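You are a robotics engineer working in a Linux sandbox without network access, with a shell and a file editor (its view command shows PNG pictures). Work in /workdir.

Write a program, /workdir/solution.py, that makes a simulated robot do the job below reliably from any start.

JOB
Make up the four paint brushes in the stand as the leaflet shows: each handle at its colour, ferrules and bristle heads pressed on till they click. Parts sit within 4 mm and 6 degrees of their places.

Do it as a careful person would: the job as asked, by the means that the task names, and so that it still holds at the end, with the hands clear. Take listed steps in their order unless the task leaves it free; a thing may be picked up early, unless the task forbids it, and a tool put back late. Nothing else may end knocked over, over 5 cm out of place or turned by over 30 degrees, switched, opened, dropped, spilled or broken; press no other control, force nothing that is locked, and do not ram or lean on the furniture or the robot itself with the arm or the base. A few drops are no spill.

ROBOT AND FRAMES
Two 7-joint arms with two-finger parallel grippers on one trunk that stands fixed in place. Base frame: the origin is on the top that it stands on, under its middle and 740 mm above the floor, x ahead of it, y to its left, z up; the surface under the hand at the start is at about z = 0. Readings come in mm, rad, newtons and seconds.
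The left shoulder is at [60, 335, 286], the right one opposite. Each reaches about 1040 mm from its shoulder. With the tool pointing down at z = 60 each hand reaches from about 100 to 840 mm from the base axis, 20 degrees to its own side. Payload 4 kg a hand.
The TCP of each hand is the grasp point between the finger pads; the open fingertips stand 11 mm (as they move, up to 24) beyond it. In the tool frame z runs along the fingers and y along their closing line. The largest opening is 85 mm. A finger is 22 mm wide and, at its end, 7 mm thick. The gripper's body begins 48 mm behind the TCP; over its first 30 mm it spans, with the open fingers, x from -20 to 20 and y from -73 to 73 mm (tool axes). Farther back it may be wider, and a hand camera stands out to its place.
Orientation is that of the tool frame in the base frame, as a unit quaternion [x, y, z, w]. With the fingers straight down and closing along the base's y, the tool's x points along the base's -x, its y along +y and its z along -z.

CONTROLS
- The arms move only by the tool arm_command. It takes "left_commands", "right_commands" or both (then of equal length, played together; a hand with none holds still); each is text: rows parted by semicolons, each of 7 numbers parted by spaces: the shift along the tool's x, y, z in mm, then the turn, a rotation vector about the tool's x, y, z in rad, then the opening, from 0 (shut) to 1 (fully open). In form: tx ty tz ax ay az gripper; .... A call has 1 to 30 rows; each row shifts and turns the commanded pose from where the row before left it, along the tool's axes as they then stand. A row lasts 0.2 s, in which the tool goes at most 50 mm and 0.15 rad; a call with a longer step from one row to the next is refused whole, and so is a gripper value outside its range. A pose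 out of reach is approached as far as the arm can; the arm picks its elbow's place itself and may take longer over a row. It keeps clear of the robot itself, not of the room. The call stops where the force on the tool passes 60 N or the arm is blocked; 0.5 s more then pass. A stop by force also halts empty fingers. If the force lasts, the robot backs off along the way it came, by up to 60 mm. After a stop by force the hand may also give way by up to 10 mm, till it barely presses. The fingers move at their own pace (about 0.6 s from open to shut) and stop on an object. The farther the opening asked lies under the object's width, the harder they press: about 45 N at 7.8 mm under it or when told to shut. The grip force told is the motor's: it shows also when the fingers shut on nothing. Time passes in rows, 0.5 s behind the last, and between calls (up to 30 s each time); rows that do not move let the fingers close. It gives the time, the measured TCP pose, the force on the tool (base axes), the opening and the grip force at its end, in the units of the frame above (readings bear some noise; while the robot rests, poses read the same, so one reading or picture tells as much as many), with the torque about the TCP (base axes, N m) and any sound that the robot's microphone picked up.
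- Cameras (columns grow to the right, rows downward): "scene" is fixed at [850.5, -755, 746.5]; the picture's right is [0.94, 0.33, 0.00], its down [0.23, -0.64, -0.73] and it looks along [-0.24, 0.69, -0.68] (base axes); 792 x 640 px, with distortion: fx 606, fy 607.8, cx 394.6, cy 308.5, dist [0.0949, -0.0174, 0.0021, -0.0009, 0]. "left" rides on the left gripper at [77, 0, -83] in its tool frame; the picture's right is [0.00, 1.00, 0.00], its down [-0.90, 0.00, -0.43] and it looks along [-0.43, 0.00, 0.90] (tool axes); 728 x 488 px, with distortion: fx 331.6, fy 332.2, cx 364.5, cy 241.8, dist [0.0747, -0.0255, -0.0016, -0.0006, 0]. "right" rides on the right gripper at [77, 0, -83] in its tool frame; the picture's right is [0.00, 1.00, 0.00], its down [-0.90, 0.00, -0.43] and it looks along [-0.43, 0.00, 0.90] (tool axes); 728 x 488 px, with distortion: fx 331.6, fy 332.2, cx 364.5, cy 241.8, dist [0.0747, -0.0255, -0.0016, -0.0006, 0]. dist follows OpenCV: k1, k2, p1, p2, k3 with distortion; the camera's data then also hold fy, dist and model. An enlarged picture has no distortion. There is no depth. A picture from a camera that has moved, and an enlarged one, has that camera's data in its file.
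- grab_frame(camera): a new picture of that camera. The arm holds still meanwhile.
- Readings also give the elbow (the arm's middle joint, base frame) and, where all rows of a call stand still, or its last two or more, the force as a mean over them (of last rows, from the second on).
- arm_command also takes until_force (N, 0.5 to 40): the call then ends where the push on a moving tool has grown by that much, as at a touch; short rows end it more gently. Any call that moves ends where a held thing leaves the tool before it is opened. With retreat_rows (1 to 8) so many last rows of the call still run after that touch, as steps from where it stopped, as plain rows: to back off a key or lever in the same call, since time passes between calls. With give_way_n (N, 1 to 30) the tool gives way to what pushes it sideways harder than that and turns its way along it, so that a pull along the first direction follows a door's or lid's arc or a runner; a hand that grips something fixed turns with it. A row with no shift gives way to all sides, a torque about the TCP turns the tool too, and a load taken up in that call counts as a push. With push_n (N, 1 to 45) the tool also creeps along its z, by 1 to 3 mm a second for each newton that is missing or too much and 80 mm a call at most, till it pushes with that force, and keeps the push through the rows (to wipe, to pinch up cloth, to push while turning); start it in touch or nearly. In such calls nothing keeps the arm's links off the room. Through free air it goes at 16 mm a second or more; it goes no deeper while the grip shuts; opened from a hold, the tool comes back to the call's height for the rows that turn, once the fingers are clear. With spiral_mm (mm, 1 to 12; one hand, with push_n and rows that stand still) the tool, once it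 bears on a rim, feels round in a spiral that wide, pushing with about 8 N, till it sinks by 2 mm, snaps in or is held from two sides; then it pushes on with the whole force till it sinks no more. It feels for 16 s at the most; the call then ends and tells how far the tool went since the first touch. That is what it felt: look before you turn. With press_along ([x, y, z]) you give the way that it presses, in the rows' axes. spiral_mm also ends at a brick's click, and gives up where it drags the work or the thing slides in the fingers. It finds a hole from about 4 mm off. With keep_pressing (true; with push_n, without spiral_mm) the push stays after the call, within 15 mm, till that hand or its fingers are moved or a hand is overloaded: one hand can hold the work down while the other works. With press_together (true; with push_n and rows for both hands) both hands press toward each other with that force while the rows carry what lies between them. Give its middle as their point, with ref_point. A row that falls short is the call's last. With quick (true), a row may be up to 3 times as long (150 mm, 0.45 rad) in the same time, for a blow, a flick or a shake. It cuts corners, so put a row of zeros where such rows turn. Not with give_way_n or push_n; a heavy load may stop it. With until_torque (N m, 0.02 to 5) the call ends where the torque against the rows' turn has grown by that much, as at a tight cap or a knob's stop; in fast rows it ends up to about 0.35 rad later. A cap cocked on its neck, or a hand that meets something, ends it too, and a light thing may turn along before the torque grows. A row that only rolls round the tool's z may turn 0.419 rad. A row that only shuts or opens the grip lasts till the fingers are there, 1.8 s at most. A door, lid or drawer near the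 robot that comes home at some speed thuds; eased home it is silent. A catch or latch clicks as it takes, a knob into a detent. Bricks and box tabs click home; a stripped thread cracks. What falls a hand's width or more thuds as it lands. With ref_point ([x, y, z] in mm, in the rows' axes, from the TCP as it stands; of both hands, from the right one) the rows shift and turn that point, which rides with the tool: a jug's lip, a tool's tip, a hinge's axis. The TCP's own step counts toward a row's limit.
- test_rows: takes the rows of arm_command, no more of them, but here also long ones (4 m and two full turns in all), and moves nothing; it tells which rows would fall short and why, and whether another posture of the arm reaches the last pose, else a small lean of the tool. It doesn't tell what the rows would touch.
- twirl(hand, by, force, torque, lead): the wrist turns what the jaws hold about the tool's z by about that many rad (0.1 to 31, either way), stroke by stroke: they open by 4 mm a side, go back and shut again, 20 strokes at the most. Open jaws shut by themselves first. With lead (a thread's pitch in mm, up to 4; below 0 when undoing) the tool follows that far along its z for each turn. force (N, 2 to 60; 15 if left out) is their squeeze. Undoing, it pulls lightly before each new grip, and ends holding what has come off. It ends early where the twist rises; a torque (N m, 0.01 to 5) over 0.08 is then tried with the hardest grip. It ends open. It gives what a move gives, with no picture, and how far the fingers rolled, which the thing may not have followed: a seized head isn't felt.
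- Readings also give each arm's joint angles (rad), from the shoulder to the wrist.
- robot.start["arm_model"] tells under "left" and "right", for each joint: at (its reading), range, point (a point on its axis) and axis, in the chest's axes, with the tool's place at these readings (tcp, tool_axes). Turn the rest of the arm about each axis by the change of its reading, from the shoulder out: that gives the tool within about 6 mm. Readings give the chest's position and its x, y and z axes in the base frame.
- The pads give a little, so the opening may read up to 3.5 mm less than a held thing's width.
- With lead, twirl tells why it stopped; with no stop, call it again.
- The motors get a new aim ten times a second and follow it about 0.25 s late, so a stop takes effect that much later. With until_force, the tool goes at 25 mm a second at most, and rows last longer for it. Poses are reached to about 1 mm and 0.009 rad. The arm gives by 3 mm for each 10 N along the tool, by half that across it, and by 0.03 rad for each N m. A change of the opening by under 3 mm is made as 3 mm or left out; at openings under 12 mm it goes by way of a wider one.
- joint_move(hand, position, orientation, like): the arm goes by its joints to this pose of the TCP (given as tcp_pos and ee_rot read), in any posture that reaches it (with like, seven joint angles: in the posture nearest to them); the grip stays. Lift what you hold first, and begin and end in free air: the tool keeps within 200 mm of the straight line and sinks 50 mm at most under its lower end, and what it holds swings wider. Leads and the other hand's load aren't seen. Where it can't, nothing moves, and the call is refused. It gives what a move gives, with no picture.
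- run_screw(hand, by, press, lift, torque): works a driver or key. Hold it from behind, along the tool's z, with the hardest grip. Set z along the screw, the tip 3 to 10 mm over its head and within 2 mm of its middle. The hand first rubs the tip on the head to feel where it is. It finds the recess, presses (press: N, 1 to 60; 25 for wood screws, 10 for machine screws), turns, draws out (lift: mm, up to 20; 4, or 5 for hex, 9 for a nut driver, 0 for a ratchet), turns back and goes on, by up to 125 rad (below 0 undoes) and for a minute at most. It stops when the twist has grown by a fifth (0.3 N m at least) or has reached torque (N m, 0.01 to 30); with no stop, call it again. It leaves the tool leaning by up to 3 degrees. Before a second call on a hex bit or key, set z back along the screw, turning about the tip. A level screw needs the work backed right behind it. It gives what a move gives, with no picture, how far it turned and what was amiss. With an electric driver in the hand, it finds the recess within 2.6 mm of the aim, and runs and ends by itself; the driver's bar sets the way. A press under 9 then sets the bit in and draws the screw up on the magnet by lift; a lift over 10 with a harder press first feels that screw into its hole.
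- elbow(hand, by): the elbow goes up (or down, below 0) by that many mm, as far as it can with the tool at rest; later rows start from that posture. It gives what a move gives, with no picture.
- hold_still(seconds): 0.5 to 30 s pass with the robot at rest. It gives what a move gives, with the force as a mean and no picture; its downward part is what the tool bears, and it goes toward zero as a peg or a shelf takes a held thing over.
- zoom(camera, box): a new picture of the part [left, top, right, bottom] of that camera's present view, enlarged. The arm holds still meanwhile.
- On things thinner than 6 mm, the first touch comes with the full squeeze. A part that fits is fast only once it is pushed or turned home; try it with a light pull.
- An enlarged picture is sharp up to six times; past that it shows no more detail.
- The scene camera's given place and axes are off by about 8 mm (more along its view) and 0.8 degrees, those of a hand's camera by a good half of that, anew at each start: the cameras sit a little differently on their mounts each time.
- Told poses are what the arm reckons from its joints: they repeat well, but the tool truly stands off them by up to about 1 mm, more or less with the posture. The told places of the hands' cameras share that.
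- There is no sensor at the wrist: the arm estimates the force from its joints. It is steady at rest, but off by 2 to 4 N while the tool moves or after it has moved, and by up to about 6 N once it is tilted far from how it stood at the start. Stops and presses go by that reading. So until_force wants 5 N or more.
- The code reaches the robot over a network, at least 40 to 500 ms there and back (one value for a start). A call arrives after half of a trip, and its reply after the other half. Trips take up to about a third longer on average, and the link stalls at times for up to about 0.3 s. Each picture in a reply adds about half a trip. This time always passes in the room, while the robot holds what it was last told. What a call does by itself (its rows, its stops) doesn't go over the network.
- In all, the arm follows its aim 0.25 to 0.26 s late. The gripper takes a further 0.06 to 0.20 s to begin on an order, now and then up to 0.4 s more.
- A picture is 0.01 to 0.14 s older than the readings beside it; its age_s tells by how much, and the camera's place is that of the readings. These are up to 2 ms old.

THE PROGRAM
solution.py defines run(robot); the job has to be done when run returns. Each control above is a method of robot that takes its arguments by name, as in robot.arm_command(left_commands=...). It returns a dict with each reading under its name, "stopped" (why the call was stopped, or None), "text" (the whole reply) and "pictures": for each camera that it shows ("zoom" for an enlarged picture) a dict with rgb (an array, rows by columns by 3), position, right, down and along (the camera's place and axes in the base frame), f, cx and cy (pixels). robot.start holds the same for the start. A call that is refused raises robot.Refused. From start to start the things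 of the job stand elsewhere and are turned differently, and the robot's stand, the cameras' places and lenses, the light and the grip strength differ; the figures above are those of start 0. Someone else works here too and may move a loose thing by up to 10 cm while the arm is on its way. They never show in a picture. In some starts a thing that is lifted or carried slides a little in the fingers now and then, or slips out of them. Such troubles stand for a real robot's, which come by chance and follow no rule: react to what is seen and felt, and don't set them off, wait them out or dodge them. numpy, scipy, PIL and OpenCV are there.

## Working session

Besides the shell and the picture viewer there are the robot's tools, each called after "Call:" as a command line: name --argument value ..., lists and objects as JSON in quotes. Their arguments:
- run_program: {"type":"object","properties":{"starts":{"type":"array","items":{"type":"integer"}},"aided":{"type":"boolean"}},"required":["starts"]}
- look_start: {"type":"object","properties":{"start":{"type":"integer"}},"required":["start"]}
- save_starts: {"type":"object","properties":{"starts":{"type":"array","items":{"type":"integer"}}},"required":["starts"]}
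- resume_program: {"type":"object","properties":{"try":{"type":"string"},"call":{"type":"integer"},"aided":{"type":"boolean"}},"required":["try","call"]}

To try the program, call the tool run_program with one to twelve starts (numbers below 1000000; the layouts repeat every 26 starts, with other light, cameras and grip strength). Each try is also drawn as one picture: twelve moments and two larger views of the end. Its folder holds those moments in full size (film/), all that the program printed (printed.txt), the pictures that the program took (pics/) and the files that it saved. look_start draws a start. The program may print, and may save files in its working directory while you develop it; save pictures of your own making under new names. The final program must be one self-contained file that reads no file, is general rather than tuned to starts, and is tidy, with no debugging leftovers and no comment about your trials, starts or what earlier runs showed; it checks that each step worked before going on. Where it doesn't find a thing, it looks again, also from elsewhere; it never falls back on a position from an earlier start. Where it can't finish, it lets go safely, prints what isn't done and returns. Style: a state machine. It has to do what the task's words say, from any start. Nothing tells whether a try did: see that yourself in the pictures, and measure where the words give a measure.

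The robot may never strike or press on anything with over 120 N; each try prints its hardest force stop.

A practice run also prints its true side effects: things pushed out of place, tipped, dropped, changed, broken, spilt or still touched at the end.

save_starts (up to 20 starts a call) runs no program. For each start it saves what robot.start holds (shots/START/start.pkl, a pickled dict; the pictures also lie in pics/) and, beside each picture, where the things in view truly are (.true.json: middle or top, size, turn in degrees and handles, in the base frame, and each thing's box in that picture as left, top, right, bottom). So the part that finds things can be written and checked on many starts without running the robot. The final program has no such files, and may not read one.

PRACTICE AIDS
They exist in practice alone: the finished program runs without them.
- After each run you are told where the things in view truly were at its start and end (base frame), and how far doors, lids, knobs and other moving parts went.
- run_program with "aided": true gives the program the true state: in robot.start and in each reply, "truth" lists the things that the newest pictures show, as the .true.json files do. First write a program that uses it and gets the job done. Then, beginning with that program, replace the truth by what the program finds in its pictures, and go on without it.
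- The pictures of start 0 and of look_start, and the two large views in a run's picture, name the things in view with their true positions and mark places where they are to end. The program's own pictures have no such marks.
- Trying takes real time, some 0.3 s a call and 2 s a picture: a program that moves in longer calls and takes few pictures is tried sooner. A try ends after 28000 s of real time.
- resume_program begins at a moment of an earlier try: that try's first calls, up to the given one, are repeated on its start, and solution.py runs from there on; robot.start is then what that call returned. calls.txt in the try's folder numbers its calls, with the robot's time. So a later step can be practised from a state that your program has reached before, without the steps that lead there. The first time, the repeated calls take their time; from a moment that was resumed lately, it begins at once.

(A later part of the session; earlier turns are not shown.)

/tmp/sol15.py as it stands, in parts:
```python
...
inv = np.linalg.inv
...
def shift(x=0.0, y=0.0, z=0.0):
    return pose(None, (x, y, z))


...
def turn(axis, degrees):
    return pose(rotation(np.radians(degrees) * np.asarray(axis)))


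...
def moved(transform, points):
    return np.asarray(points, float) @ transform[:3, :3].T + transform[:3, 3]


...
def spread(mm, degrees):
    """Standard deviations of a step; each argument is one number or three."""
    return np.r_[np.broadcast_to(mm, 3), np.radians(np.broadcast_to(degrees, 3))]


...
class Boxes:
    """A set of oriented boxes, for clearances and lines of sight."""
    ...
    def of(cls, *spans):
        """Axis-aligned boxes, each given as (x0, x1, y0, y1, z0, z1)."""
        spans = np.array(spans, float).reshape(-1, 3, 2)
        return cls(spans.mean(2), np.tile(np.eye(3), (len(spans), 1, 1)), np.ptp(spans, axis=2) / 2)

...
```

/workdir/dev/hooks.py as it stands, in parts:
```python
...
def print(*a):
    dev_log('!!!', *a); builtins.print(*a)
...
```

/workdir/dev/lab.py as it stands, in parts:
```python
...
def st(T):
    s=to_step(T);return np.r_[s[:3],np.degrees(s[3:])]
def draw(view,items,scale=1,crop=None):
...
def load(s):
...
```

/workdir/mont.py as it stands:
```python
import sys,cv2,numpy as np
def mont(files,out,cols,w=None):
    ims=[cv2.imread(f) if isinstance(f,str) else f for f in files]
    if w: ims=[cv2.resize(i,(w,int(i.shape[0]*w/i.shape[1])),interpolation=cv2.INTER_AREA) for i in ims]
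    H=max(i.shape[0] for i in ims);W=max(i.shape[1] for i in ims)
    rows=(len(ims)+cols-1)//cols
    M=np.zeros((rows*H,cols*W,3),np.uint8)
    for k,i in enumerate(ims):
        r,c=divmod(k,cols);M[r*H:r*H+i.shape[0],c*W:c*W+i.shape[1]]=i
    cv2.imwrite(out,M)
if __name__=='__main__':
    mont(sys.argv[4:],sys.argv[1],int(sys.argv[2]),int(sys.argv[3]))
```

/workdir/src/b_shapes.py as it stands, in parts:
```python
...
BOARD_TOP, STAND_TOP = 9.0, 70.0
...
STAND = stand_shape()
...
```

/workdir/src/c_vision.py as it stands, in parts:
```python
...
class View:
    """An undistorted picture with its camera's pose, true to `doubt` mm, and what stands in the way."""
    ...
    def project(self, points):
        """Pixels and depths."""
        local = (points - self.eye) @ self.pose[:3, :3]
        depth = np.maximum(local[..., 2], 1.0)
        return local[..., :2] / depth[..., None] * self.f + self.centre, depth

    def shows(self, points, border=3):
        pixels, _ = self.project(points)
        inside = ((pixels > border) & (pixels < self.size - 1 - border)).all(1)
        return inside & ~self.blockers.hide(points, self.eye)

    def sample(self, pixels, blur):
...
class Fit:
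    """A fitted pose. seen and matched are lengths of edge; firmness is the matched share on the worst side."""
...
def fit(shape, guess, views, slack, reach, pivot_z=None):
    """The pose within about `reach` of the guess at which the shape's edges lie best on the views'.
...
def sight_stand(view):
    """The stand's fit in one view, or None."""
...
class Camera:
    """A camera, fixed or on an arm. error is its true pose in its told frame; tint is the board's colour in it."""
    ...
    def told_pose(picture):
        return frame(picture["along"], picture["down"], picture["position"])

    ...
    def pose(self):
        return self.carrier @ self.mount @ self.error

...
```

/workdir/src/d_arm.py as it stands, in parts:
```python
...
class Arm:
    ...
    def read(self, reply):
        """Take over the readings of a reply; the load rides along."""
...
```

Call:
run_program --starts '[30,31,32,33,34,35,36,37,38,39]'

```text
start 30: the program ran to its end; ended at 468 s after 206 calls; force stops 0; side effects: br handle medium is still touched; picture: runs/018_start30/film.png
truly, at the start (base frame, mm): blue brush handle middle [217.0, -181.0, 17.0], turned 45.0 degrees; orange brush handle middle [291.0, -107.0, 17.0], turned 45.0 degrees; yellow brush handle middle [652.0, 253.0, 17.0], turned 45.0 degrees; red brush handle middle [715.0, 317.0, 17.0], turned 45.0 degrees; double tin ferrule middle [343.0, -340.0, 18.0], turned -32.0 degrees; twin bristle head middle [632.0, -45.0, 15.0], turned 106.0 degrees; twin bristle head middle [697.0, 19.0, 15.0], turned -18.0 degrees; wide tin ferrule middle [402.0, -211.0, 26.0], turned 45.0 degrees; wide bristle head middle [713.0, 101.0, 44.0], turned 45.0 degrees; medium tin ferrule middle [453.0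, -79.0, 18.0], turned -109.0 degrees; medium bristle head middle [774.0, 162.0, 44.0], turned 45.0 degrees; narrow tin ferrule middle [561.0, -96.0, 18.0], turned -67.0 degrees; narrow bristle head middle [822.0, 209.0, 44.0], turned 45.0 degrees; brush leaflet middle [381.0, 342.0, 133.0], turned 43.0 degrees; brush stand middle [472.0, 72.0, 40.0], turned 45.0 degrees; brush job board middle [508.0, 37.0, 9.0], turned 45.0 degrees
truly, at the end (base frame, mm): blue brush handle middle [217.0, -181.0, 17.0], turned 45.0 degrees; orange brush handle middle [291.0, -107.0, 17.0], turned 45.0 degrees; yellow brush handle middle [309.0, -192.0, 316.0], turned 57.0 degrees; red brush handle middle [715.0, 317.0, 17.0], turned 45.0 degrees; double tin ferrule middle [343.0, -340.0, 18.0], turned -32.0 degrees; twin bristle head middle [632.0, -45.0, 15.0], turned 106.0 degrees; twin bristle head middle [697.0, 19.0, 15.0], turned -18.0 degrees; wide tin ferrule middle [402.0, -211.0, 26.0], turned 45.0 degrees; wide bristle head middle [714.0, 101.0, 44.0], turned 45.0 degrees; medium tin ferrule middle [453.0, -79.0, 18.0], turned -109.0 degrees; medium bristle head middle [774.0, 162.0, 44.0], turned 45.0 degrees; narrow tin ferrule middle [561.0, -96.0, 18.0], turned -67.0 degrees; narrow bristle head middle [822.0, 210.0, 44.0], turned 45.0 degrees; brush leaflet middle [381.0, 342.0, 133.0], turned 43.0 degrees
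INSERT: the yellow handle came down on the rim
INSERT: the yellow handle came down on the rim
INSERT: the yellow handle came down on the rim
INSERT: the yellow handle came down on the rim
INSERT: the yellow handle came down on the rim
SET_DOWN: no room to lay the yellow handle down
SET_DOWN: no room to lay the yellow handle down
SET_DOWN: no room to lay the yellow handle down
SET_DOWN: no room to lay the yellow handle down
SET_DOWN: no room to lay the yellow handle down
SET_DOWN: no room to lay the yellow handle down
SET_DOWN: no room to lay the yellow handle down
SET_DOWN: no room to lay the yellow handle down
SET_DOWN: no room to lay the yellow handle down
SET_DOWN: no room to lay the yellow handle down
SET_DOWN: no room to lay the yellow handle down
SET_DOWN: no room to lay the yellow handle down
SET_DOWN: no room to lay the yellow handle down
SET_DOWN: no room to lay the yellow handle down
SET_DOWN: no room to lay the yellow handle down
SET_DOWN: no room to lay the yellow handle down
SET_DOWN: no room to lay the yellow handle down
SET_DOWN: no room to lay the yellow handle down
SET_DOWN: no room to lay the yellow handle down
SET_DOWN: no room to lay the yellow handle down
SET_DOWN: no room to lay the yellow handle down
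no room to lay the yellow handle down
Not home: blue handle, orange handle, yellow handle, red handle, double ferrule, wide ferrule, medium ferrule, narrow ferrule, first twin head, second twin head, wide head, medium head, narrow head

start 31: the program ran to its end; ended at 1006 s after 570 calls; force stops 0; side effects: none; picture: runs/018_start31/film.png
truly, at the start (base frame, mm): blue brush handle middle [482.0, -375.0, 17.0], turned 90.0 degrees; orange brush handle middle [482.0, -270.0, 17.0], turned 90.0 degrees; yellow brush handle middle [481.0, 240.0, 17.0], turned 90.0 degrees; red brush handle middle [481.0, 330.0, 17.0], turned 90.0 degrees; double tin ferrule middle [640.0, -419.0, 18.0], turned 119.0 degrees; twin bristle head middle [689.0, 49.0, 15.0], turned 138.0 degrees; twin bristle head middle [584.0, 161.0, 15.0], turned -7.0 degrees; wide tin ferrule middle [639.0, -238.0, 18.0], turned 15.0 degrees; wide bristle head middle [633.0, 176.0, 44.0], turned 90.0 degrees; medium tin ferrule middle [694.0, -138.0, 18.0], turned 132.0 degrees; medium bristle head middle [633.0, 262.0, 44.0], turned 90.0 degrees; narrow tin ferrule middle [654.0, -44.0, 18.0], turned 107.0 degrees; narrow bristle head middle [633.0, 330.0, 44.0], turned 90.0 degrees; brush stand middle [483.0, -15.0, 40.0], turned 90.0 degrees; brush job board middle [533.0, -15.0, 9.0], turned 90.0 degrees; brush leaflet middle [218.0, 24.0, 133.0], turned 94.0 degrees
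truly, at the end (base frame, mm): blue brush handle middle [483.0, -140.0, 102.0], turned -90.0 degrees; orange brush handle middle [483.0, -40.0, 102.0], turned -90.0 degrees; yellow brush handle middle [483.0, 45.0, 102.0], turned -90.0 degrees; red brush handle middle [483.0, 113.0, 102.0], turned -91.0 degrees; double tin ferrule middle [483.0, -140.0, 185.0], turned 90.0 degrees; twin bristle head middle [483.0, -120.0, 218.0], turned 91.0 degrees; twin bristle head middle [483.0, -159.0, 218.0], turned 90.0 degrees; wide tin ferrule middle [483.0, -40.0, 185.0], turned 90.0 degrees; wide bristle head middle [483.0, -40.0, 218.0], turned 90.0 degrees; medium tin ferrule middle [483.0, 45.0, 185.0], turned 90.0 degrees; medium bristle head middle [483.0, 45.0, 218.0], turned 90.0 degrees; narrow tin ferrule middle [483.0, 113.0, 185.0], turned 90.0 degrees; narrow bristle head middle [483.0, 113.0, 218.0], turned 90.0 degrees; brush leaflet middle [218.0, 24.0, 133.0], turned 94.0 degrees
All four brushes are made up.

start 32: the program ran to its end; ended at 1001 s after 601 calls; force stops 0; side effects: none; picture: runs/018_start32/film.png
truly, at the start (base frame, mm): blue brush handle middle [712.0, -243.0, 17.0], turned 135.0 degrees; orange brush handle middle [637.0, -169.0, 17.0], turned 135.0 degrees; yellow brush handle middle [277.0, 192.0, 17.0], turned 135.0 degrees; red brush handle middle [213.0, 256.0, 17.0], turned 135.0 degrees; double tin ferrule middle [840.0, -76.0, 18.0], turned 52.0 degrees; twin bristle head middle [533.0, 150.0, 44.0], turned 135.0 degrees; twin bristle head middle [480.0, 270.0, 15.0], turned 24.0 degrees; wide tin ferrule middle [769.0, -45.0, 18.0], turned 22.0 degrees; wide bristle head middle [429.0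, 254.0, 44.0], turned 135.0 degrees; medium tin ferrule middle [744.0, 38.0, 16.0], turned 137.0 degrees; medium bristle head middle [368.0, 315.0, 44.0], turned 135.0 degrees; narrow tin ferrule middle [668.0, 74.0, 18.0], turned 45.0 degrees; narrow bristle head middle [321.0, 362.0, 44.0], turned 135.0 degrees; brush leaflet middle [308.0, -234.0, 133.0], turned 139.0 degrees; brush stand middle [458.0, 13.0, 40.0], turned 135.0 degrees; brush job board middle [494.0, 48.0, 9.0], turned 135.0 degrees
truly, at the end (base frame, mm): blue brush handle middle [546.0, -76.0, 102.0], turned -45.0 degrees; orange brush handle middle [476.0, -5.0, 102.0], turned -45.0 degrees; yellow brush handle middle [416.0, 55.0, 102.0], turned -45.0 degrees; red brush handle middle [368.0, 103.0, 102.0], turned -45.0 degrees; double tin ferrule middle [546.0, -76.0, 185.0], turned 135.0 degrees; twin bristle head middle [533.0, -62.0, 218.0], turned 135.0 degrees; twin bristle head middle [560.0, -90.0, 217.0], turned 135.0 degrees; wide tin ferrule middle [476.0, -5.0, 185.0], turned 135.0 degrees; wide bristle head middle [476.0, -5.0, 218.0], turned -45.0 degrees; medium tin ferrule middle [416.0, 55.0, 185.0], turned 135.0 degrees; medium bristle head middle [416.0, 55.0, 218.0], turned 135.0 degrees; narrow tin ferrule middle [368.0, 103.0, 185.0], turned 135.0 degrees; narrow bristle head middle [368.0, 103.0, 218.0], turned 135.0 degrees; brush leaflet middle [308.0, -234.0, 133.0], turned 139.0 degrees
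PICK: the right hand met something 12 mm short of the blue handle
HAND_OVER: the first twin head slipped out of the left hand
All four brushes are made up.

start 33: the program ran to its end; ended at 983 s after 571 calls; force stops 0; side effects: none; picture: runs/018_start33/film.png
truly, at the start (base frame, mm): blue brush handle middle [217.0, -181.0, 17.0], turned 45.0 degrees; orange brush handle middle [291.0, -107.0, 17.0], turned 45.0 degrees; yellow brush handle middle [652.0, 253.0, 17.0], turned 45.0 degrees; red brush handle middle [715.0, 317.0, 17.0], turned 45.0 degrees; double tin ferrule middle [373.0, -289.0, 18.0], turned -75.0 degrees; twin bristle head middle [610.0, -2.0, 44.0], turned 45.0 degrees; twin bristle head middle [694.0, -3.0, 15.0], turned 121.0 degrees; wide tin ferrule middle [413.0, -195.0, 18.0], turned 110.0 degrees; wide bristle head middle [713.0, 101.0, 44.0], turned 45.0 degrees; medium tin ferrule middle [449.0, -127.0, 18.0], turned 22.0 degrees; medium bristle head middle [774.0, 162.0, 44.0], turned 45.0 degrees; narrow tin ferrule middle [578.0, -93.0, 18.0], turned -135.0 degrees; narrow bristle head middle [822.0, 210.0, 44.0], turned 45.0 degrees; brush leaflet middle [243.0, 232.0, 133.0], turned 54.0 degrees; brush stand middle [472.0, 72.0, 40.0], turned 45.0 degrees; brush job board middle [508.0, 37.0, 9.0], turned 45.0 degrees
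truly, at the end (base frame, mm): blue brush handle middle [384.0, -16.0, 102.0], turned -135.0 degrees; orange brush handle middle [455.0, 54.0, 102.0], turned -136.0 degrees; yellow brush handle middle [514.0, 115.0, 102.0], turned -135.0 degrees; red brush handle middle [563.0, 163.0, 102.0], turned -135.0 degrees; double tin ferrule middle [384.0, -16.0, 185.0], turned 45.0 degrees; twin bristle head middle [398.0, -2.0, 218.0], turned 45.0 degrees; twin bristle head middle [371.0, -30.0, 218.0], turned 45.0 degrees; wide tin ferrule middle [455.0, 54.0, 185.0], turned -135.0 degrees; wide bristle head middle [455.0, 54.0, 218.0], turned 45.0 degrees; medium tin ferrule middle [514.0, 115.0, 185.0], turned -135.0 degrees; medium bristle head middle [514.0, 115.0, 218.0], turned 45.0 degrees; narrow tin ferrule middle [563.0, 163.0, 185.0], turned 45.0 degrees; narrow bristle head middle [563.0, 163.0, 218.0], turned 45.0 degrees; brush leaflet middle [243.0, 232.0, 133.0], turned 54.0 degrees; brush stand middle [473.0, 72.0, 40.0], turned 45.0 degrees
PICK: the left hand met something 12 mm short of the red handle
All four brushes are made up.

start 34: the program ran to its end; ended at 417 s after 139 calls; force stops 0; side effects: none; picture: runs/018_start34/film.png
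truly, at the start (base frame, mm): blue brush handle middle [217.0, -181.0, 17.0], turned 45.0 degrees; orange brush handle middle [291.0, -107.0, 17.0], turned 45.0 degrees; yellow brush handle middle [652.0, 253.0, 17.0], turned 45.0 degrees; red brush handle middle [715.0, 317.0, 17.0], turned 45.0 degrees; double tin ferrule middle [319.0, -340.0, 18.0], turned 17.0 degrees; twin bristle head middle [677.0, -44.0, 13.0], turned -147.0 degrees; twin bristle head middle [717.0, 0.0, 13.0], turned 109.0 degrees; wide tin ferrule middle [381.0, -206.0, 18.0], turned 47.0 degrees; wide bristle head middle [713.0, 101.0, 44.0], turned 45.0 degrees; medium tin ferrule middle [477.0, -193.0, 18.0], turned 62.0 degrees; medium bristle head middle [774.0, 162.0, 44.0], turned 45.0 degrees; narrow tin ferrule middle [570.0, -122.0, 18.0], turned -37.0 degrees; narrow bristle head middle [822.0, 209.0, 44.0], turned 45.0 degrees; brush leaflet middle [280.0, 224.0, 133.0], turned 45.0 degrees; brush stand middle [472.0, 72.0, 40.0], turned 45.0 degrees; brush job board middle [508.0, 37.0, 9.0], turned 45.0 degrees
truly, at the end (base frame, mm): blue brush handle middle [217.0, -181.0, 17.0], turned 45.0 degrees; orange brush handle middle [291.0, -107.0, 17.0], turned 45.0 degrees; yellow brush handle middle [652.0, 253.0, 17.0], turned 45.0 degrees; red brush handle middle [715.0, 317.0, 17.0], turned 45.0 degrees; double tin ferrule middle [319.0, -340.0, 18.0], turned 17.0 degrees; twin bristle head middle [677.0, -44.0, 13.0], turned -147.0 degrees; twin bristle head middle [717.0, 0.0, 13.0], turned 109.0 degrees; wide tin ferrule middle [381.0, -206.0, 18.0], turned 47.0 degrees; wide bristle head middle [713.0, 101.0, 44.0], turned 45.0 degrees; medium tin ferrule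 middle [477.0, -193.0, 18.0], turned 62.0 degrees; medium bristle head middle [774.0, 162.0, 44.0], turned 45.0 degrees; narrow tin ferrule middle [570.0, -122.0, 18.0], turned -37.0 degrees; narrow bristle head middle [822.0, 209.0, 44.0], turned 45.0 degrees; brush leaflet middle [280.0, 224.0, 133.0], turned 45.0 degrees; brush stand middle [472.0, 72.0, 40.0], turned 45.0 degrees
Not home: blue handle, orange handle, yellow handle, red handle, double ferrule, wide ferrule, medium ferrule, narrow ferrule, first twin head, second twin head, wide head, medium head, narrow head

start 35: the program ran to its end; ended at 1069 s after 566 calls; force stops 0; side effects: none; picture: runs/018_start35/film.png
truly, at the start (base frame, mm): blue brush handle middle [217.0, -181.0, 17.0], turned 45.0 degrees; orange brush handle middle [291.0, -107.0, 17.0], turned 45.0 degrees; yellow brush handle middle [652.0, 253.0, 17.0], turned 45.0 degrees; red brush handle middle [715.0, 317.0, 17.0], turned 45.0 degrees; double tin ferrule middle [336.0, -349.0, 18.0], turned -10.0 degrees; twin bristle head middle [626.0, -39.0, 44.0], turned 66.0 degrees; twin bristle head middle [667.0, -5.0, 15.0], turned -54.0 degrees; wide tin ferrule middle [407.0, -197.0, 18.0], turned 35.0 degrees; wide bristle head middle [713.0, 101.0, 44.0], turned 45.0 degrees; medium tin ferrule middle [513.0, -173.0, 18.0], turned 100.0 degrees; medium bristle head middle [774.0, 162.0, 44.0], turned 45.0 degrees; narrow tin ferrule middle [552.0, -86.0, 18.0], turned 36.0 degrees; narrow bristle head middle [822.0, 210.0, 44.0], turned 45.0 degrees; brush leaflet middle [344.0, 298.0, 133.0], turned 39.0 degrees; brush stand middle [472.0, 72.0, 40.0], turned 45.0 degrees; brush job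 board middle [508.0, 37.0, 9.0], turned 45.0 degrees
truly, at the end (base frame, mm): blue brush handle middle [384.0, -16.0, 102.0], turned -135.0 degrees; orange brush handle middle [455.0, 54.0, 102.0], turned -135.0 degrees; yellow brush handle middle [514.0, 115.0, 102.0], turned -135.0 degrees; red brush handle middle [563.0, 162.0, 102.0], turned -135.0 degrees; double tin ferrule middle [384.0, -16.0, 185.0], turned 45.0 degrees; twin bristle head middle [398.0, -2.0, 218.0], turned 45.0 degrees; twin bristle head middle [370.0, -30.0, 218.0], turned 45.0 degrees; wide tin ferrule middle [455.0, 54.0, 185.0], turned -135.0 degrees; wide bristle head middle [455.0, 54.0, 218.0], turned 45.0 degrees; medium tin ferrule middle [514.0, 115.0, 185.0], turned 45.0 degrees; medium bristle head middle [514.0, 115.0, 218.0], turned 45.0 degrees; narrow tin ferrule middle [563.0, 162.0, 185.0], turned 45.0 degrees; narrow bristle head middle [563.0, 163.0, 218.0], turned 45.0 degrees; brush leaflet middle [344.0, 298.0, 133.0], turned 39.0 degrees; brush stand middle [473.0, 72.0, 40.0], turned 45.0 degrees
All four brushes are made up.

start 36: the program ran to its end; ended at 951 s after 555 calls; force stops 0; side effects: none; picture: runs/018_start36/film.png
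truly, at the start (base frame, mm): blue brush handle middle [712.0, -243.0, 17.0], turned 135.0 degrees; orange brush handle middle [637.0, -169.0, 17.0], turned 135.0 degrees; yellow brush handle middle [277.0, 192.0, 17.0], turned 135.0 degrees; red brush handle middle [213.0, 256.0, 17.0], turned 135.0 degrees; double tin ferrule middle [869.0, -100.0, 18.0], turned -123.0 degrees; twin bristle head middle [533.0, 150.0, 44.0], turned 135.0 degrees; twin bristle head middle [535.0, 226.0, 15.0], turned 111.0 degrees; wide tin ferrule middle [748.0, -99.0, 18.0], turned -139.0 degrees; wide bristle head middle [429.0, 254.0, 44.0], turned 135.0 degrees; medium tin ferrule middle [728.0, 22.0, 18.0], turned -56.0 degrees; medium bristle head middle [368.0, 315.0, 44.0], turned 135.0 degrees; narrow tin ferrule middle [602.0, -20.0, 18.0], turned -90.0 degrees; narrow bristle head middle [321.0, 362.0, 44.0], turned 135.0 degrees; brush leaflet middle [257.0, -163.0, 133.0], turned 144.0 degrees; brush stand middle [458.0, 13.0, 40.0], turned 135.0 degrees; brush job board middle [494.0, 48.0, 9.0], turned 135.0 degrees
truly, at the end (base frame, mm): blue brush handle middle [546.0, -76.0, 102.0], turned -45.0 degrees; orange brush handle middle [476.0, -5.0, 102.0], turned -45.0 degrees; yellow brush handle middle [416.0, 55.0, 102.0], turned -45.0 degrees; red brush handle middle [368.0, 103.0, 102.0], turned -46.0 degrees; double tin ferrule middle [546.0, -76.0, 185.0], turned 135.0 degrees; twin bristle head middle [533.0, -62.0, 218.0], turned 136.0 degrees; twin bristle head middle [560.0, -89.0, 218.0], turned 135.0 degrees; wide tin ferrule middle [476.0, -5.0, 185.0], turned 135.0 degrees; wide bristle head middle [476.0, -5.0, 218.0], turned -45.0 degrees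; medium tin ferrule middle [416.0, 55.0, 185.0], turned 135.0 degrees; medium bristle head middle [416.0, 55.0, 218.0], turned 135.0 degrees; narrow tin ferrule middle [368.0, 103.0, 185.0], turned 135.0 degrees; narrow bristle head middle [368.0, 103.0, 218.0], turned 135.0 degrees; brush leaflet middle [257.0, -163.0, 133.0], turned 144.0 degrees
HAND_OVER: the narrow ferrule slipped out of the right hand
All four brushes are made up.

start 37: the program ran to its end; ended at 1457 s after 644 calls; force stops 0; side effects: none; picture: runs/018_start37/film.png
truly, at the start (base frame, mm): blue brush handle middle [217.0, -181.0, 17.0], turned 45.0 degrees; orange brush handle middle [291.0, -107.0, 17.0], turned 45.0 degrees; yellow brush handle middle [652.0, 253.0, 17.0], turned 45.0 degrees; red brush handle middle [715.0, 317.0, 17.0], turned 45.0 degrees; double tin ferrule middle [281.0, -332.0, 18.0], turned 148.0 degrees; twin bristle head middle [631.0, -46.0, 15.0], turned 127.0 degrees; twin bristle head middle [623.0, 93.0, 15.0], turned 59.0 degrees; wide tin ferrule middle [423.0, -221.0, 18.0], turned 57.0 degrees; wide bristle head middle [713.0, 101.0, 44.0], turned 45.0 degrees; medium tin ferrule middle [533.0, -170.0, 18.0], turned -112.0 degrees; medium bristle head middle [774.0, 162.0, 44.0], turned 45.0 degrees; narrow tin ferrule middle [583.0, -85.0, 18.0], turned -85.0 degrees; narrow bristle head middle [822.0, 210.0, 44.0], turned 45.0 degrees; brush leaflet middle [366.0, 341.0, 133.0], turned 50.0 degrees; brush stand middle [472.0, 72.0, 40.0], turned 45.0 degrees; brush job board middle [508.0, 37.0, 9.0], turned 45.0 degrees
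truly, at the end (base frame, mm): blue brush handle middle [384.0, -16.0, 102.0], turned -135.0 degrees; orange brush handle middle [455.0, 54.0, 102.0], turned -135.0 degrees; yellow brush handle middle [514.0, 115.0, 102.0], turned -135.0 degrees; red brush handle middle [563.0, 163.0, 102.0], turned -135.0 degrees; double tin ferrule middle [384.0, -16.0, 185.0], turned -135.0 degrees; twin bristle head middle [398.0, -2.0, 217.0], turned 45.0 degrees; twin bristle head middle [371.0, -30.0, 218.0], turned 45.0 degrees; wide tin ferrule middle [455.0, 54.0, 185.0], turned -135.0 degrees; wide bristle head middle [455.0, 54.0, 218.0], turned 45.0 degrees; medium tin ferrule middle [514.0, 115.0, 185.0], turned -135.0 degrees; medium bristle head middle [514.0, 115.0, 218.0], turned -135.0 degrees; narrow tin ferrule middle [563.0, 163.0, 185.0], turned 45.0 degrees; narrow bristle head middle [563.0, 163.0, 218.0], turned 45.0 degrees; brush leaflet middle [366.0, 341.0, 133.0], turned 50.0 degrees; brush stand middle [473.0, 72.0, 40.0], turned 45.0 degrees
HAND_OVER: the red handle slipped out of the left hand
ALIGN: the medium ferrule slipped out of the left hand
ALIGN: the medium head slipped out of the left hand
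All four brushes are made up.

start 38: the program ran to its end; ended at 1281 s after 623 calls; force stops 0; side effects: none; picture: runs/018_start38/film.png
truly, at the start (base frame, mm): blue brush handle middle [482.0, -375.0, 17.0], turned 90.0 degrees; orange brush handle middle [482.0, -270.0, 17.0], turned 90.0 degrees; yellow brush handle middle [482.0, 240.0, 17.0], turned 90.0 degrees; red brush handle middle [482.0, 330.0, 17.0], turned 90.0 degrees; double tin ferrule middle [674.0, -351.0, 18.0], turned 151.0 degrees; twin bristle head middle [693.0, 37.0, 15.0], turned 114.0 degrees; twin bristle head middle [584.0, 151.0, 15.0], turned 173.0 degrees; wide tin ferrule middle [614.0, -260.0, 18.0], turned 90.0 degrees; wide bristle head middle [633.0, 176.0, 44.0], turned 90.0 degrees; medium tin ferrule middle [617.0, -148.0, 18.0], turned 10.0 degrees; medium bristle head middle [633.0, 262.0, 44.0], turned 90.0 degrees; narrow tin ferrule middle [663.0, -47.0, 18.0], turned -72.0 degrees; narrow bristle head middle [633.0, 329.0, 44.0], turned 90.0 degrees; brush leaflet middle [192.0, -23.0, 133.0], turned 84.0 degrees; brush stand middle [483.0, -15.0, 40.0], turned 90.0 degrees; brush job board middle [533.0, -15.0, 9.0], turned 90.0 degrees
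truly, at the end (base frame, mm): blue brush handle middle [483.0, -140.0, 102.0], turned -90.0 degrees; orange brush handle middle [483.0, -40.0, 102.0], turned -90.0 degrees; yellow brush handle middle [483.0, 45.0, 102.0], turned -90.0 degrees; red brush handle middle [483.0, 113.0, 102.0], turned -90.0 degrees; double tin ferrule middle [483.0, -140.0, 185.0], turned 90.0 degrees; twin bristle head middle [484.0, -160.0, 218.0], turned 91.0 degrees; twin bristle head middle [483.0, -121.0, 218.0], turned 90.0 degrees; wide tin ferrule middle [483.0, -40.0, 185.0], turned 90.0 degrees; wide bristle head middle [483.0, -40.0, 218.0], turned 90.0 degrees; medium tin ferrule middle [483.0, 45.0, 185.0], turned 90.0 degrees; medium bristle head middle [483.0, 45.0, 218.0], turned 90.0 degrees; narrow tin ferrule middle [483.0, 113.0, 185.0], turned -90.0 degrees; narrow bristle head middle [483.0, 113.0, 218.0], turned 90.0 degrees
HAND_OVER: the orange handle slipped out of the right hand
HAND_OVER: the narrow ferrule slipped out of the right hand
ALIGN: the medium head slipped out of the left hand
HAND_OVER: the first twin head slipped out of the left hand
All four brushes are made up.

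start 39: the program ran to its end; ended at 1067 s after 597 calls; force stops 0; side effects: none; picture: runs/018_start39/film.png
truly, at the start (base frame, mm): blue brush handle middle [482.0, -375.0, 17.0], turned 90.0 degrees; orange brush handle middle [482.0, -270.0, 17.0], turned 90.0 degrees; yellow brush handle middle [482.0, 240.0, 17.0], turned 90.0 degrees; red brush handle middle [482.0, 330.0, 17.0], turned 90.0 degrees; double tin ferrule middle [634.0, -430.0, 18.0], turned -61.0 degrees; twin bristle head middle [633.0, 29.0, 44.0], turned 90.0 degrees; twin bristle head middle [691.0, 46.0, 15.0], turned 61.0 degrees; wide tin ferrule middle [617.0, -244.0, 18.0], turned -40.0 degrees; wide bristle head middle [633.0, 176.0, 44.0], turned 90.0 degrees; medium tin ferrule middle [677.0, -156.0, 18.0], turned -171.0 degrees; medium bristle head middle [633.0, 262.0, 44.0], turned 90.0 degrees; narrow tin ferrule middle [604.0, -85.0, 18.0], turned 3.0 degrees; narrow bristle head middle [633.0, 329.0, 44.0], turned 90.0 degrees; brush stand middle [483.0, -15.0, 40.0], turned 90.0 degrees; brush leaflet middle [194.0, -31.0, 133.0], turned 91.0 degrees; brush job board middle [533.0, -15.0, 9.0], turned 90.0 degrees
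truly, at the end (base frame, mm): blue brush handle middle [483.0, -140.0, 102.0], turned -90.0 degrees; orange brush handle middle [483.0, -40.0, 102.0], turned -90.0 degrees; yellow brush handle middle [483.0, 45.0, 102.0], turned -90.0 degrees; red brush handle middle [483.0, 113.0, 102.0], turned -90.0 degrees; double tin ferrule middle [483.0, -140.0, 185.0], turned 90.0 degrees; twin bristle head middle [482.0, -121.0, 218.0], turned 90.0 degrees; twin bristle head middle [483.0, -160.0, 217.0], turned 90.0 degrees; wide tin ferrule middle [483.0, -40.0, 185.0], turned 90.0 degrees; wide bristle head middle [483.0, -40.0, 218.0], turned 90.0 degrees; medium tin ferrule middle [483.0, 45.0, 185.0], turned 90.0 degrees; medium bristle head middle [483.0, 45.0, 218.0], turned 90.0 degrees; narrow tin ferrule middle [483.0, 113.0, 185.0], turned 90.0 degrees; narrow bristle head middle [483.0, 113.0, 218.0], turned 90.0 degrees
ALIGN: the red handle slipped out of the right hand
HAND_OVER: the narrow ferrule slipped out of the right hand
All four brushes are made up.
```

View /workdir/runs/018_start30/film.png

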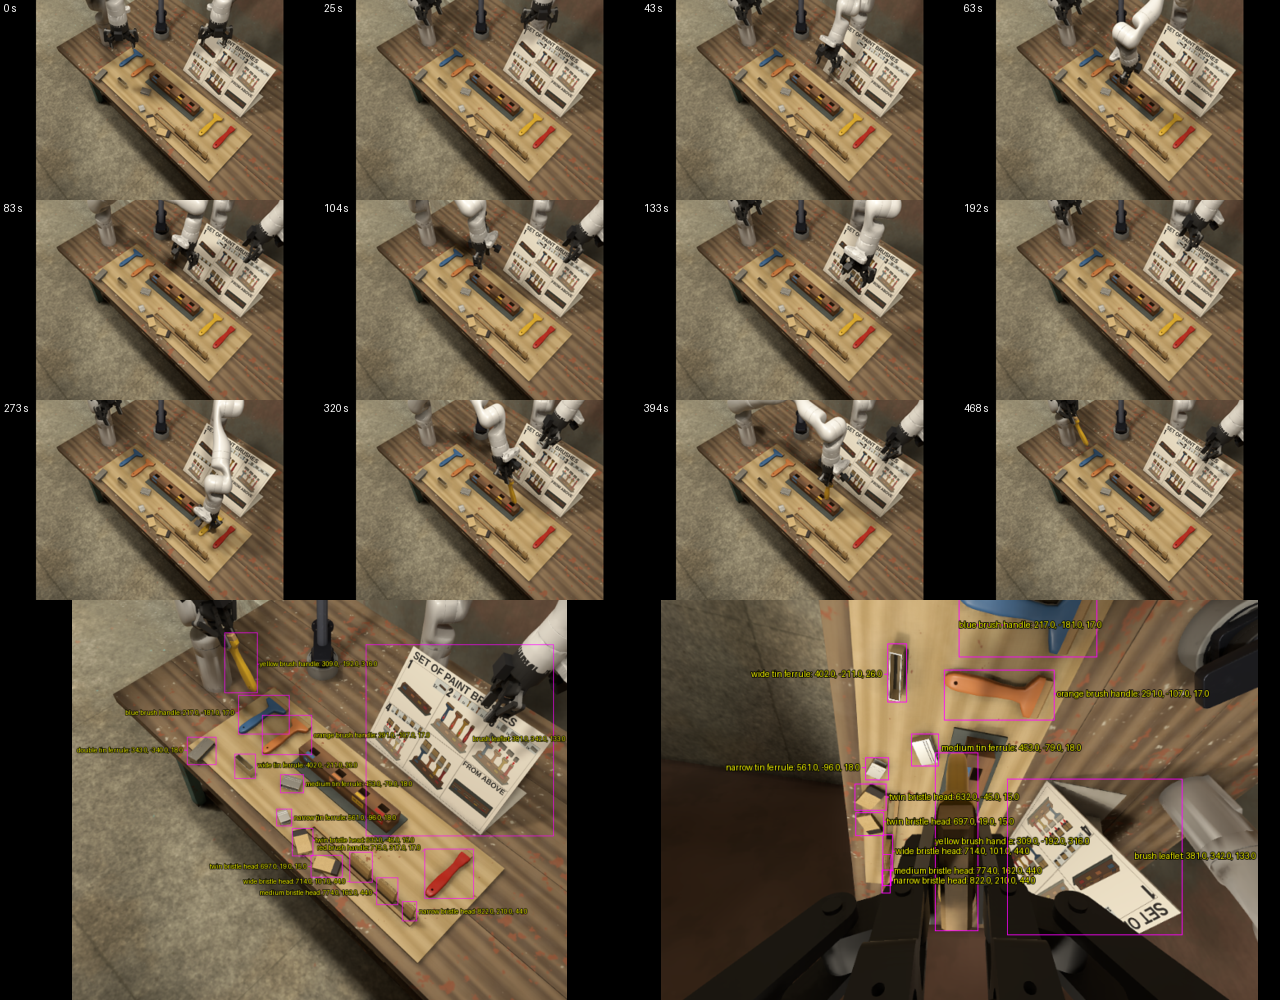

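```bash
cd /workdir; ls runs/018_start30 runs/018_start30/pics | head -70; cut -c1-130 runs/018_start34/calls.txt | grep -n zoom | head -60; md5sum solution.py
```

```text
runs/018_start30:
calls.txt
film
film.png
pics
printed.txt
solution.py

runs/018_start30/pics:
000_left.json
000_left.png
000_right.json
000_right.png
000_scene.json
000_scene.png
001_zoom.json
001_zoom.png
015_zoom.json
015_zoom.png
021_zoom.json
021_zoom.png
024_zoom.json
024_zoom.png
028_zoom.json
028_zoom.png
031_zoom.json
031_zoom.png
041_zoom.json
041_zoom.png
050_zoom.json
050_zoom.png
053_zoom.json
053_zoom.png
055_zoom.json
055_zoom.png
059_zoom.json
059_zoom.png
065_zoom.json
065_zoom.png
069_zoom.json
069_zoom.png
075_zoom.json
075_zoom.png
077_zoom.json
077_zoom.png
078_zoom.json
078_zoom.png
082_zoom.json
082_zoom.png
087_zoom.json
087_zoom.png
089_zoom.json
089_zoom.png
090_zoom.json
090_zoom.png
091_zoom.json
091_zoom.png
095_zoom.json
095_zoom.png
097_zoom.json
097_zoom.png
103_zoom.json
103_zoom.png
105_zoom.json
105_zoom.png
108_zoom.json
108_zoom.png
109_zoom.json
109_zoom.png
110_zoom.json
1:1 0.2 s zoom
9:9 21.7 s zoom
13:13 28.6 s zoom
15:15 32.8 s zoom
18:18 38.4 s zoom
21:21 43.4 s zoom
28:28 59.4 s zoom
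34:34 75.8 s zoom
36:36 79.7 s zoom
38:38 83.7 s zoom
41:41 89.1 s zoom
45:45 95.7 s zoom
49:49 102.6 s zoom
54:54 115.9 s zoom
55:55 116.2 s zoom
56:56 116.6 s zoom
59:59 123.2 s zoom
63:63 133.2 s zoom
65:65 136.9 s zoom
66:66 137.3 s zoom
67:67 137.7 s zoom
70:70 174.3 s zoom
72:72 177.1 s zoom
77:77 188.3 s zoom
79:79 191.0 s zoom
81:81 194.7 s zoom
82:82 195.1 s zoom
83:83 195.4 s zoom
87:87 233.4 s zoom
88:88 233.7 s zoom
89:89 234.2 s zoom
90:90 234.5 s zoom
94:94 270.5 s zoom
97:97 276.2 s zoom
102:102 287.8 s zoom
105:105 293.6 s zoom
107:107 298.4 s zoom
108:108 298.7 s zoom
109:109 299.1 s zoom
113:113 338.7 s zoom
116:116 344.3 s zoom
121:121 356.2 s zoom
124:124 362.1 s zoom
126:126 365.0 s zoom
127:127 365.4 s zoom
128:128 365.8 s zoom
131:131 402.4 s zoom
135:135 412.2 s zoom
137:137 415.9 s zoom
138:138 416.3 s zoom
139:139 416.6 s zoom
8b8e6c919f81bd6bbbab63060f92e0d9  solution.py
```

```bash
cd /workdir && cat runs/018_start30/pics/015_zoom.json; echo; cat > dev/t21.py <<'EOF'
exec(open('/workdir/dev/lab.py').read())
TR={30:(472,72,45),34:(472,72,45),33:(472,72,45),35:(472,72,45),37:(472,72,45),31:(483,-15,90),38:(483,-15,90),39:(483,-15,90),32:(458,13,135),36:(458,13,135)}
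for s in map(int,sys.argv[1:]):
    B=shift(*TR[s][:2])@turn(Z,TR[s][2]-90);ims=[]
    for f in sorted(glob.glob(f'runs/018_start{s}/pics/*_zoom.png'))[:16]:
        p=json.load(open(f[:-3]+'json'));p['rgb']=cv2.imread(f)[...,::-1].copy()
        v=View(p,Camera.told_pose(p),Boxes.of(),np.array([5.1,.14,.31]));F=sight_stand(v)
        print(s,f[-12:-9],F and ('s%.2f f%.2f c%.2f seen %d'%(F.share,F.firmness,F.colour,F.seen),st(inv(B@shift(z=70))@F.pose@shift(z=70)).round(1).tolist()))
        im=draw(v,[(STAND,F.pose,(0,255,0))] if F else []);k=380/max(im.shape);im=cv2.resize(im,None,fx=k,fy=k,interpolation=cv2.INTER_AREA);c=np.zeros((380,380,3),np.uint8);c[:im.shape[0],:im.shape[1]]=im;ims.append(c)
    cv2.imwrite(f'/tmp/cal{s}.png',np.vstack([np.hstack(ims[i:i+4]) for i in range(0,16,4)]))
EOF
python dev/t21.py 30 34
```

```text
{"position": [468.4, 69.3, 329.7], "right": [-0.707, -0.7072, 0.0001], "down": [-0.689, 0.6886, 0.226], "along": [-0.1599, 0.1597, -0.9741], "f": 426.7, "cx": 365.7, "cy": 309.5, "age_s": 0.045}
30 001 ('s0.87 f0.74 c0.68 seen 1836', [-0.2, -4.3, -5.2, -0.3, 0.2, 0.2])
30 015 ('s0.91 f0.60 c0.90 seen 1481', [3.1, 1.8, -3.9, -0.0, -0.3, 0.2])
30 021 ('s0.89 f0.60 c0.89 seen 1464', [3.1, -4.3, -4.0, -0.4, -0.0, 0.1])
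30 024 ('s0.86 f0.61 c0.70 seen 1570', [4.1, 2.4, -3.2, -0.0, 0.7, 0.2])
30 028 ('s0.90 f0.60 c0.92 seen 1396', [-1.8, 3.8, -4.4, 0.2, 0.1, 0.2])
30 031 ('s0.89 f0.60 c0.88 seen 1450', [-4.5, 0.2, -4.3, 0.0, 0.4, 0.1])
30 041 ('s0.90 f0.60 c0.87 seen 1458', [-1.3, -4.5, -4.1, -0.3, 0.3, 0.1])
30 050 ('s0.89 f0.60 c0.91 seen 1478', [5.1, 3.6, 1.2, 0.4, -0.1, 0.2])
30 053 ('s0.88 f0.60 c0.91 seen 1382', [5.0, -4.1, 0.2, -0.0, -0.4, 0.1])
30 055 ('s0.90 f0.61 c0.91 seen 1354', [5.0, 2.3, 2.3, 0.4, -0.2, 0.2])
30 059 ('s0.88 f0.60 c0.93 seen 1390', [-2.4, 6.0, 0.9, 0.2, 0.4, 0.2])
30 065 ('s0.88 f0.60 c0.90 seen 1447', [-5.6, 0.8, 1.1, -0.2, 0.4, 0.2])
30 069 ('s0.89 f0.60 c0.87 seen 1383', [-1.2, -5.5, -0.1, -0.4, -0.1, 0.2])
30 075 ('s0.88 f0.80 c0.96 seen 1644', [-10.8, 24.1, -20.4, 0.8, 0.0, -0.5])
30 077 ('s0.86 f0.78 c0.95 seen 1827', [-9.9, 24.6, -18.5, 0.9, 0.1, -0.6])
30 078 ('s0.88 f0.79 c0.95 seen 1508', [-10.4, 24.4, -19.5, 0.9, 0.0, -0.5])
34 001 ('s0.86 f0.71 c0.58 seen 1572', [1.6, 2.1, -4.3, 0.1, 0.1, 0.2])
34 012 ('s0.91 f0.60 c0.89 seen 1489', [-0.5, -2.5, -3.8, -0.4, -0.1, 0.2])
34 017 ('s0.89 f0.60 c0.86 seen 1465', [-1.3, 0.5, -4.2, -0.1, 0.2, 0.1])
34 020 ('s0.85 f0.61 c0.63 seen 1568', [-0.0, -1.2, -3.7, -0.4, 0.5, 0.1])
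34 024 ('s0.89 f0.60 c0.90 seen 1494', [3.3, -3.0, -4.3, -0.3, -0.3, 0.1])
34 027 ('s0.89 f0.60 c0.82 seen 1480', [3.7, -0.3, -4.2, 0.1, -0.3, 0.1])
34 037 ('s0.90 f0.60 c0.81 seen 1459', [0.9, 1.6, -3.9, 0.2, 0.1, 0.1])
34 046 ('s0.90 f0.60 c0.46 seen 1477', [7.3, 6.4, 2.9, 0.4, -0.2, 0.4])
34 048 None
34 051 ('s0.90 f0.60 c0.50 seen 1337', [7.4, 4.3, 5.1, 0.4, -0.4, 0.3])
34 055 ('s0.88 f0.60 c0.49 seen 1406', [-7.0, 8.8, 2.8, 0.1, 0.4, 0.4])
34 060 None
34 065 None
34 072 ('s0.89 f0.83 c0.94 seen 1538', [-15.1, -24.8, -18.0, -1.1, 0.4, 0.6])
34 073 ('s0.88 f0.82 c0.94 seen 1453', [-14.6, -25.6, -17.2, -1.2, 0.5, 0.6])
34 074 ('s0.87 f0.83 c0.94 seen 1496', [-14.3, -26.0, -16.4, -1.1, 0.5, 0.7])
```

```bash
cd /workdir && cat > dev/t22.py <<'EOF'
exec(open('/workdir/dev/lab.py').read())
def lv(f):
    p=json.load(open(f[:-3]+'json'));p['rgb']=cv2.imread(f)[...,::-1].copy()
    return View(p,Camera.told_pose(p),Boxes.of(),np.array([5.1,.14,.31]))
B=shift(472,72)@turn(Z,-45)
for s,ns in ((30,(75,77,78)),(34,(72,73,74))):
    V=[lv(f'runs/018_start{s}/pics/{n:03d}_zoom.png') for n in ns];F=Fit(STAND,B)
    for reach in (30,8):
        F=fit(STAND,F.pose,V,spread(12,1),reach,STAND_TOP)
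        print(s,reach,'s%.2f f%.2f c%.2f seen %d'%(F.share,F.firmness,F.colour,F.seen),st(inv(B@shift(z=70))@F.pose@shift(z=70)).round(1).tolist())
for n in (12,46,48,60,65,72):
    v=lv(f'runs/018_start34/pics/{n:03d}_zoom.png');sp=moved(B,list(itertools.product((-75,65,90),range(-200,201,20),[9])));sp=sp[v.shows(sp)]
    print(n,np.median(v.sample(v.project(sp)[0],2),0))
EOF
python dev/t22.py
```

```text
30 30 s0.57 f0.33 c0.42 seen 5018 [-10.5, -3.6, -19.8, 1.0, 0.0, -0.6]
30 8 s0.57 f0.33 c0.42 seen 5018 [-10.6, -3.6, -19.9, 1.0, 0.0, -0.6]
34 30 s0.57 f0.31 c0.40 seen 4453 [-14.5, 1.8, -17.0, -1.3, 0.4, 0.7]
34 8 s0.58 f0.31 c0.40 seen 4451 [-14.6, 1.9, -17.1, -1.3, 0.4, 0.7]
12 [ 0.04 -0.01 -0.04]
46 [-0.06 -0.11 -0.11]
48 [-0.05 -0.11 -0.11]
60 [-0.16 -0.11 -0.11]
65 [-0.05 -0.11 -0.1 ]
72 [ 0.   -0.02 -0.05]
```

View /tmp/cal34.png

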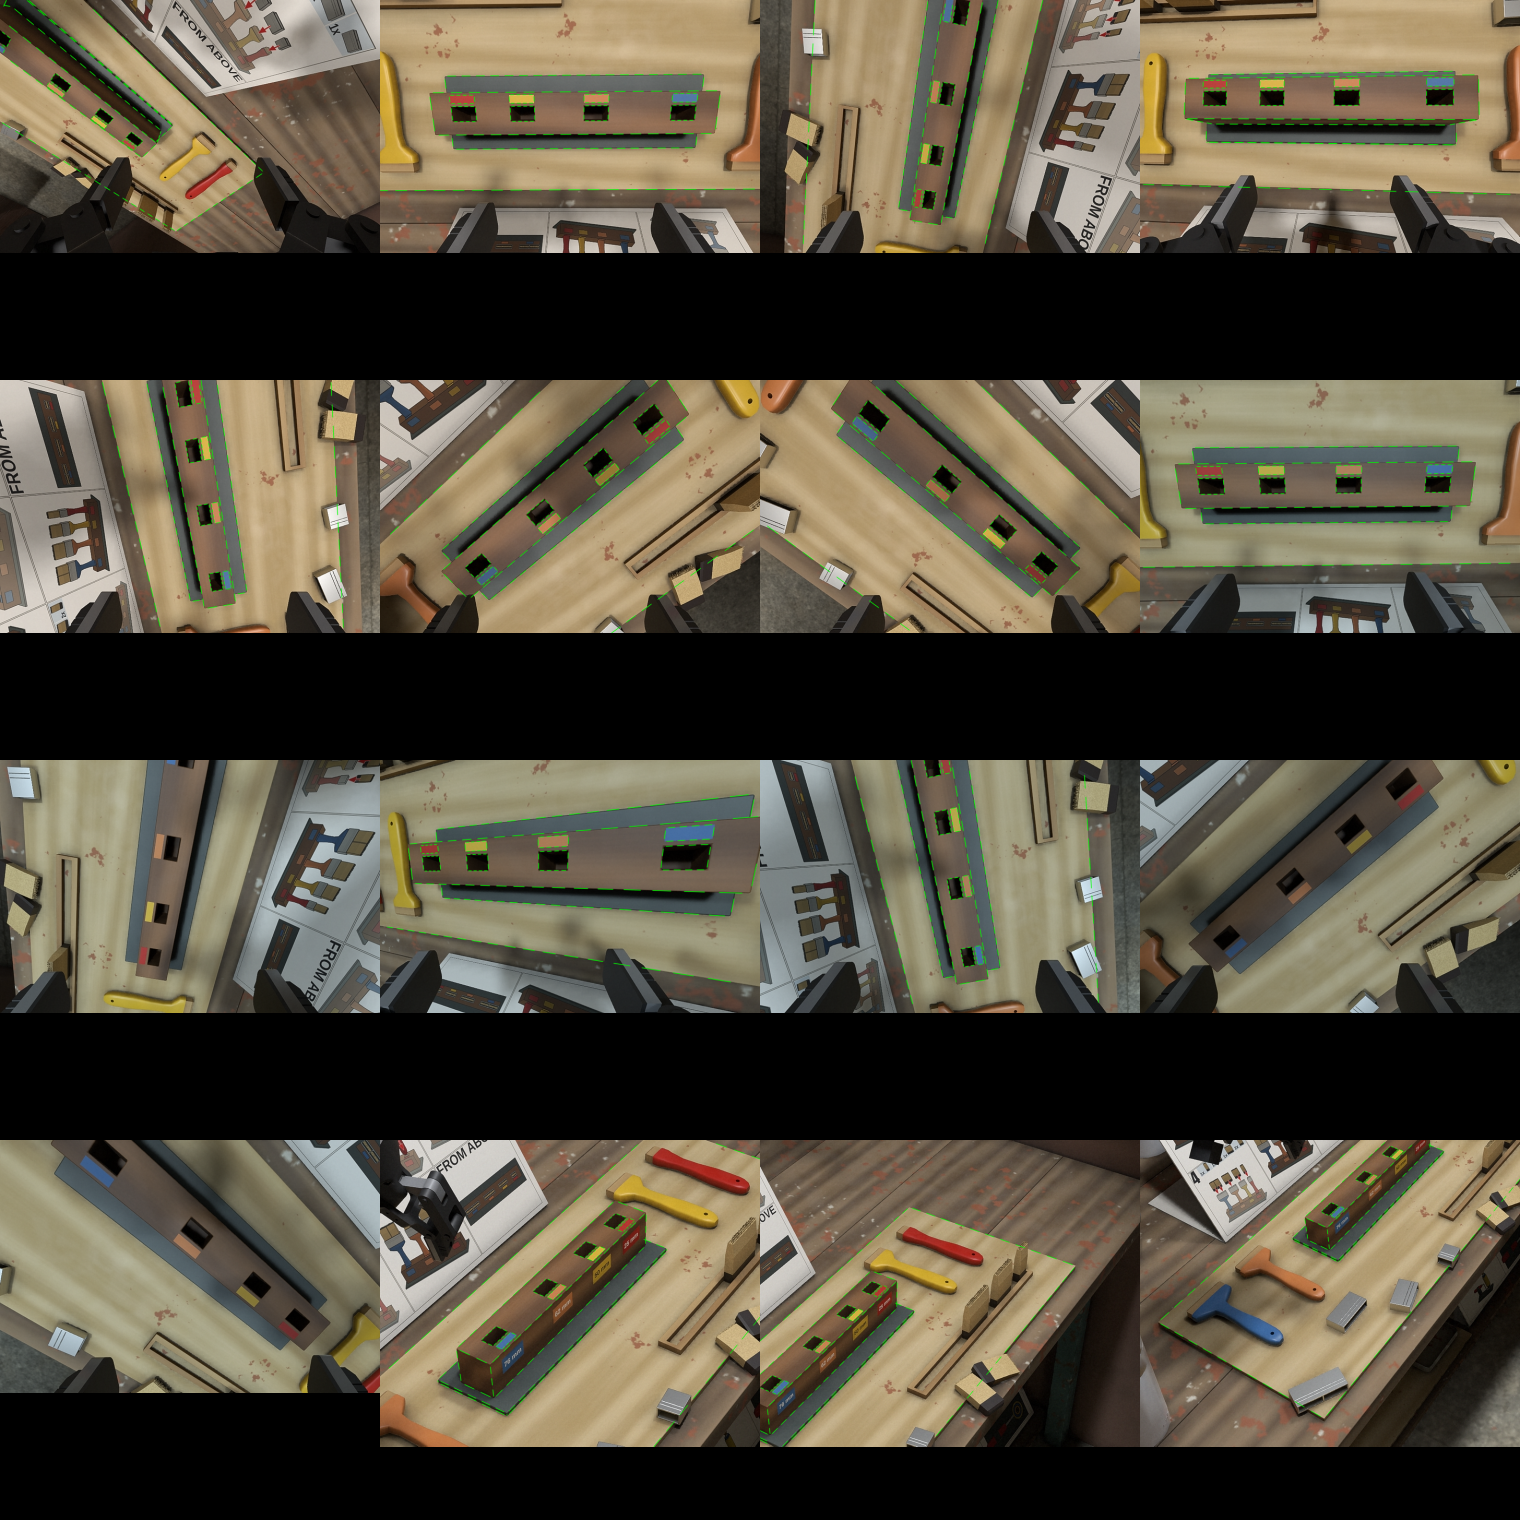

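Call:
save_starts --starts '[1000,1001,1002,1003,1004,1005,1006,1007,1008,1009,1010,1011,1012,1013,1014,1015,1016,1017,30,34]'

```text
shots/1000: start.pkl, pics/000_scene.true.json, pics/000_right.true.json, pics/000_left.true.json
shots/1001: start.pkl, pics/000_scene.true.json, pics/000_right.true.json, pics/000_left.true.json
shots/1002: start.pkl, pics/000_scene.true.json, pics/000_right.true.json, pics/000_left.true.json
shots/1003: start.pkl, pics/000_scene.true.json, pics/000_right.true.json, pics/000_left.true.json
shots/1004: start.pkl, pics/000_scene.true.json, pics/000_right.true.json, pics/000_left.true.json
shots/1005: start.pkl, pics/000_scene.true.json, pics/000_right.true.json, pics/000_left.true.json
shots/1006: start.pkl, pics/000_scene.true.json, pics/000_right.true.json, pics/000_left.true.json
shots/1007: start.pkl, pics/000_scene.true.json, pics/000_right.true.json, pics/000_left.true.json
shots/1008: start.pkl, pics/000_scene.true.json, pics/000_right.true.json, pics/000_left.true.json
shots/1009: start.pkl, pics/000_scene.true.json, pics/000_right.true.json, pics/000_left.true.json
shots/1010: start.pkl, pics/000_scene.true.json, pics/000_right.true.json, pics/000_left.true.json
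shots/1011: start.pkl, pics/000_scene.true.json, pics/000_right.true.json, pics/000_left.true.json
shots/1012: start.pkl, pics/000_scene.true.json, pics/000_right.true.json, pics/000_left.true.json
shots/1013: start.pkl, pics/000_scene.true.json, pics/000_right.true.json, pics/000_left.true.json
shots/1014: start.pkl, pics/000_scene.true.json, pics/000_right.true.json, pics/000_left.true.json
shots/1015: start.pkl, pics/000_scene.true.json, pics/000_right.true.json, pics/000_left.true.json
shots/1016: start.pkl, pics/000_scene.true.json, pics/000_right.true.json, pics/000_left.true.json
shots/1017: start.pkl, pics/000_scene.true.json, pics/000_right.true.json, pics/000_left.true.json
shots/30: start.pkl, pics/000_scene.true.json, pics/000_right.true.json, pics/000_left.true.json
shots/34: start.pkl, pics/000_scene.true.json, pics/000_right.true.json, pics/000_left.true.json
```

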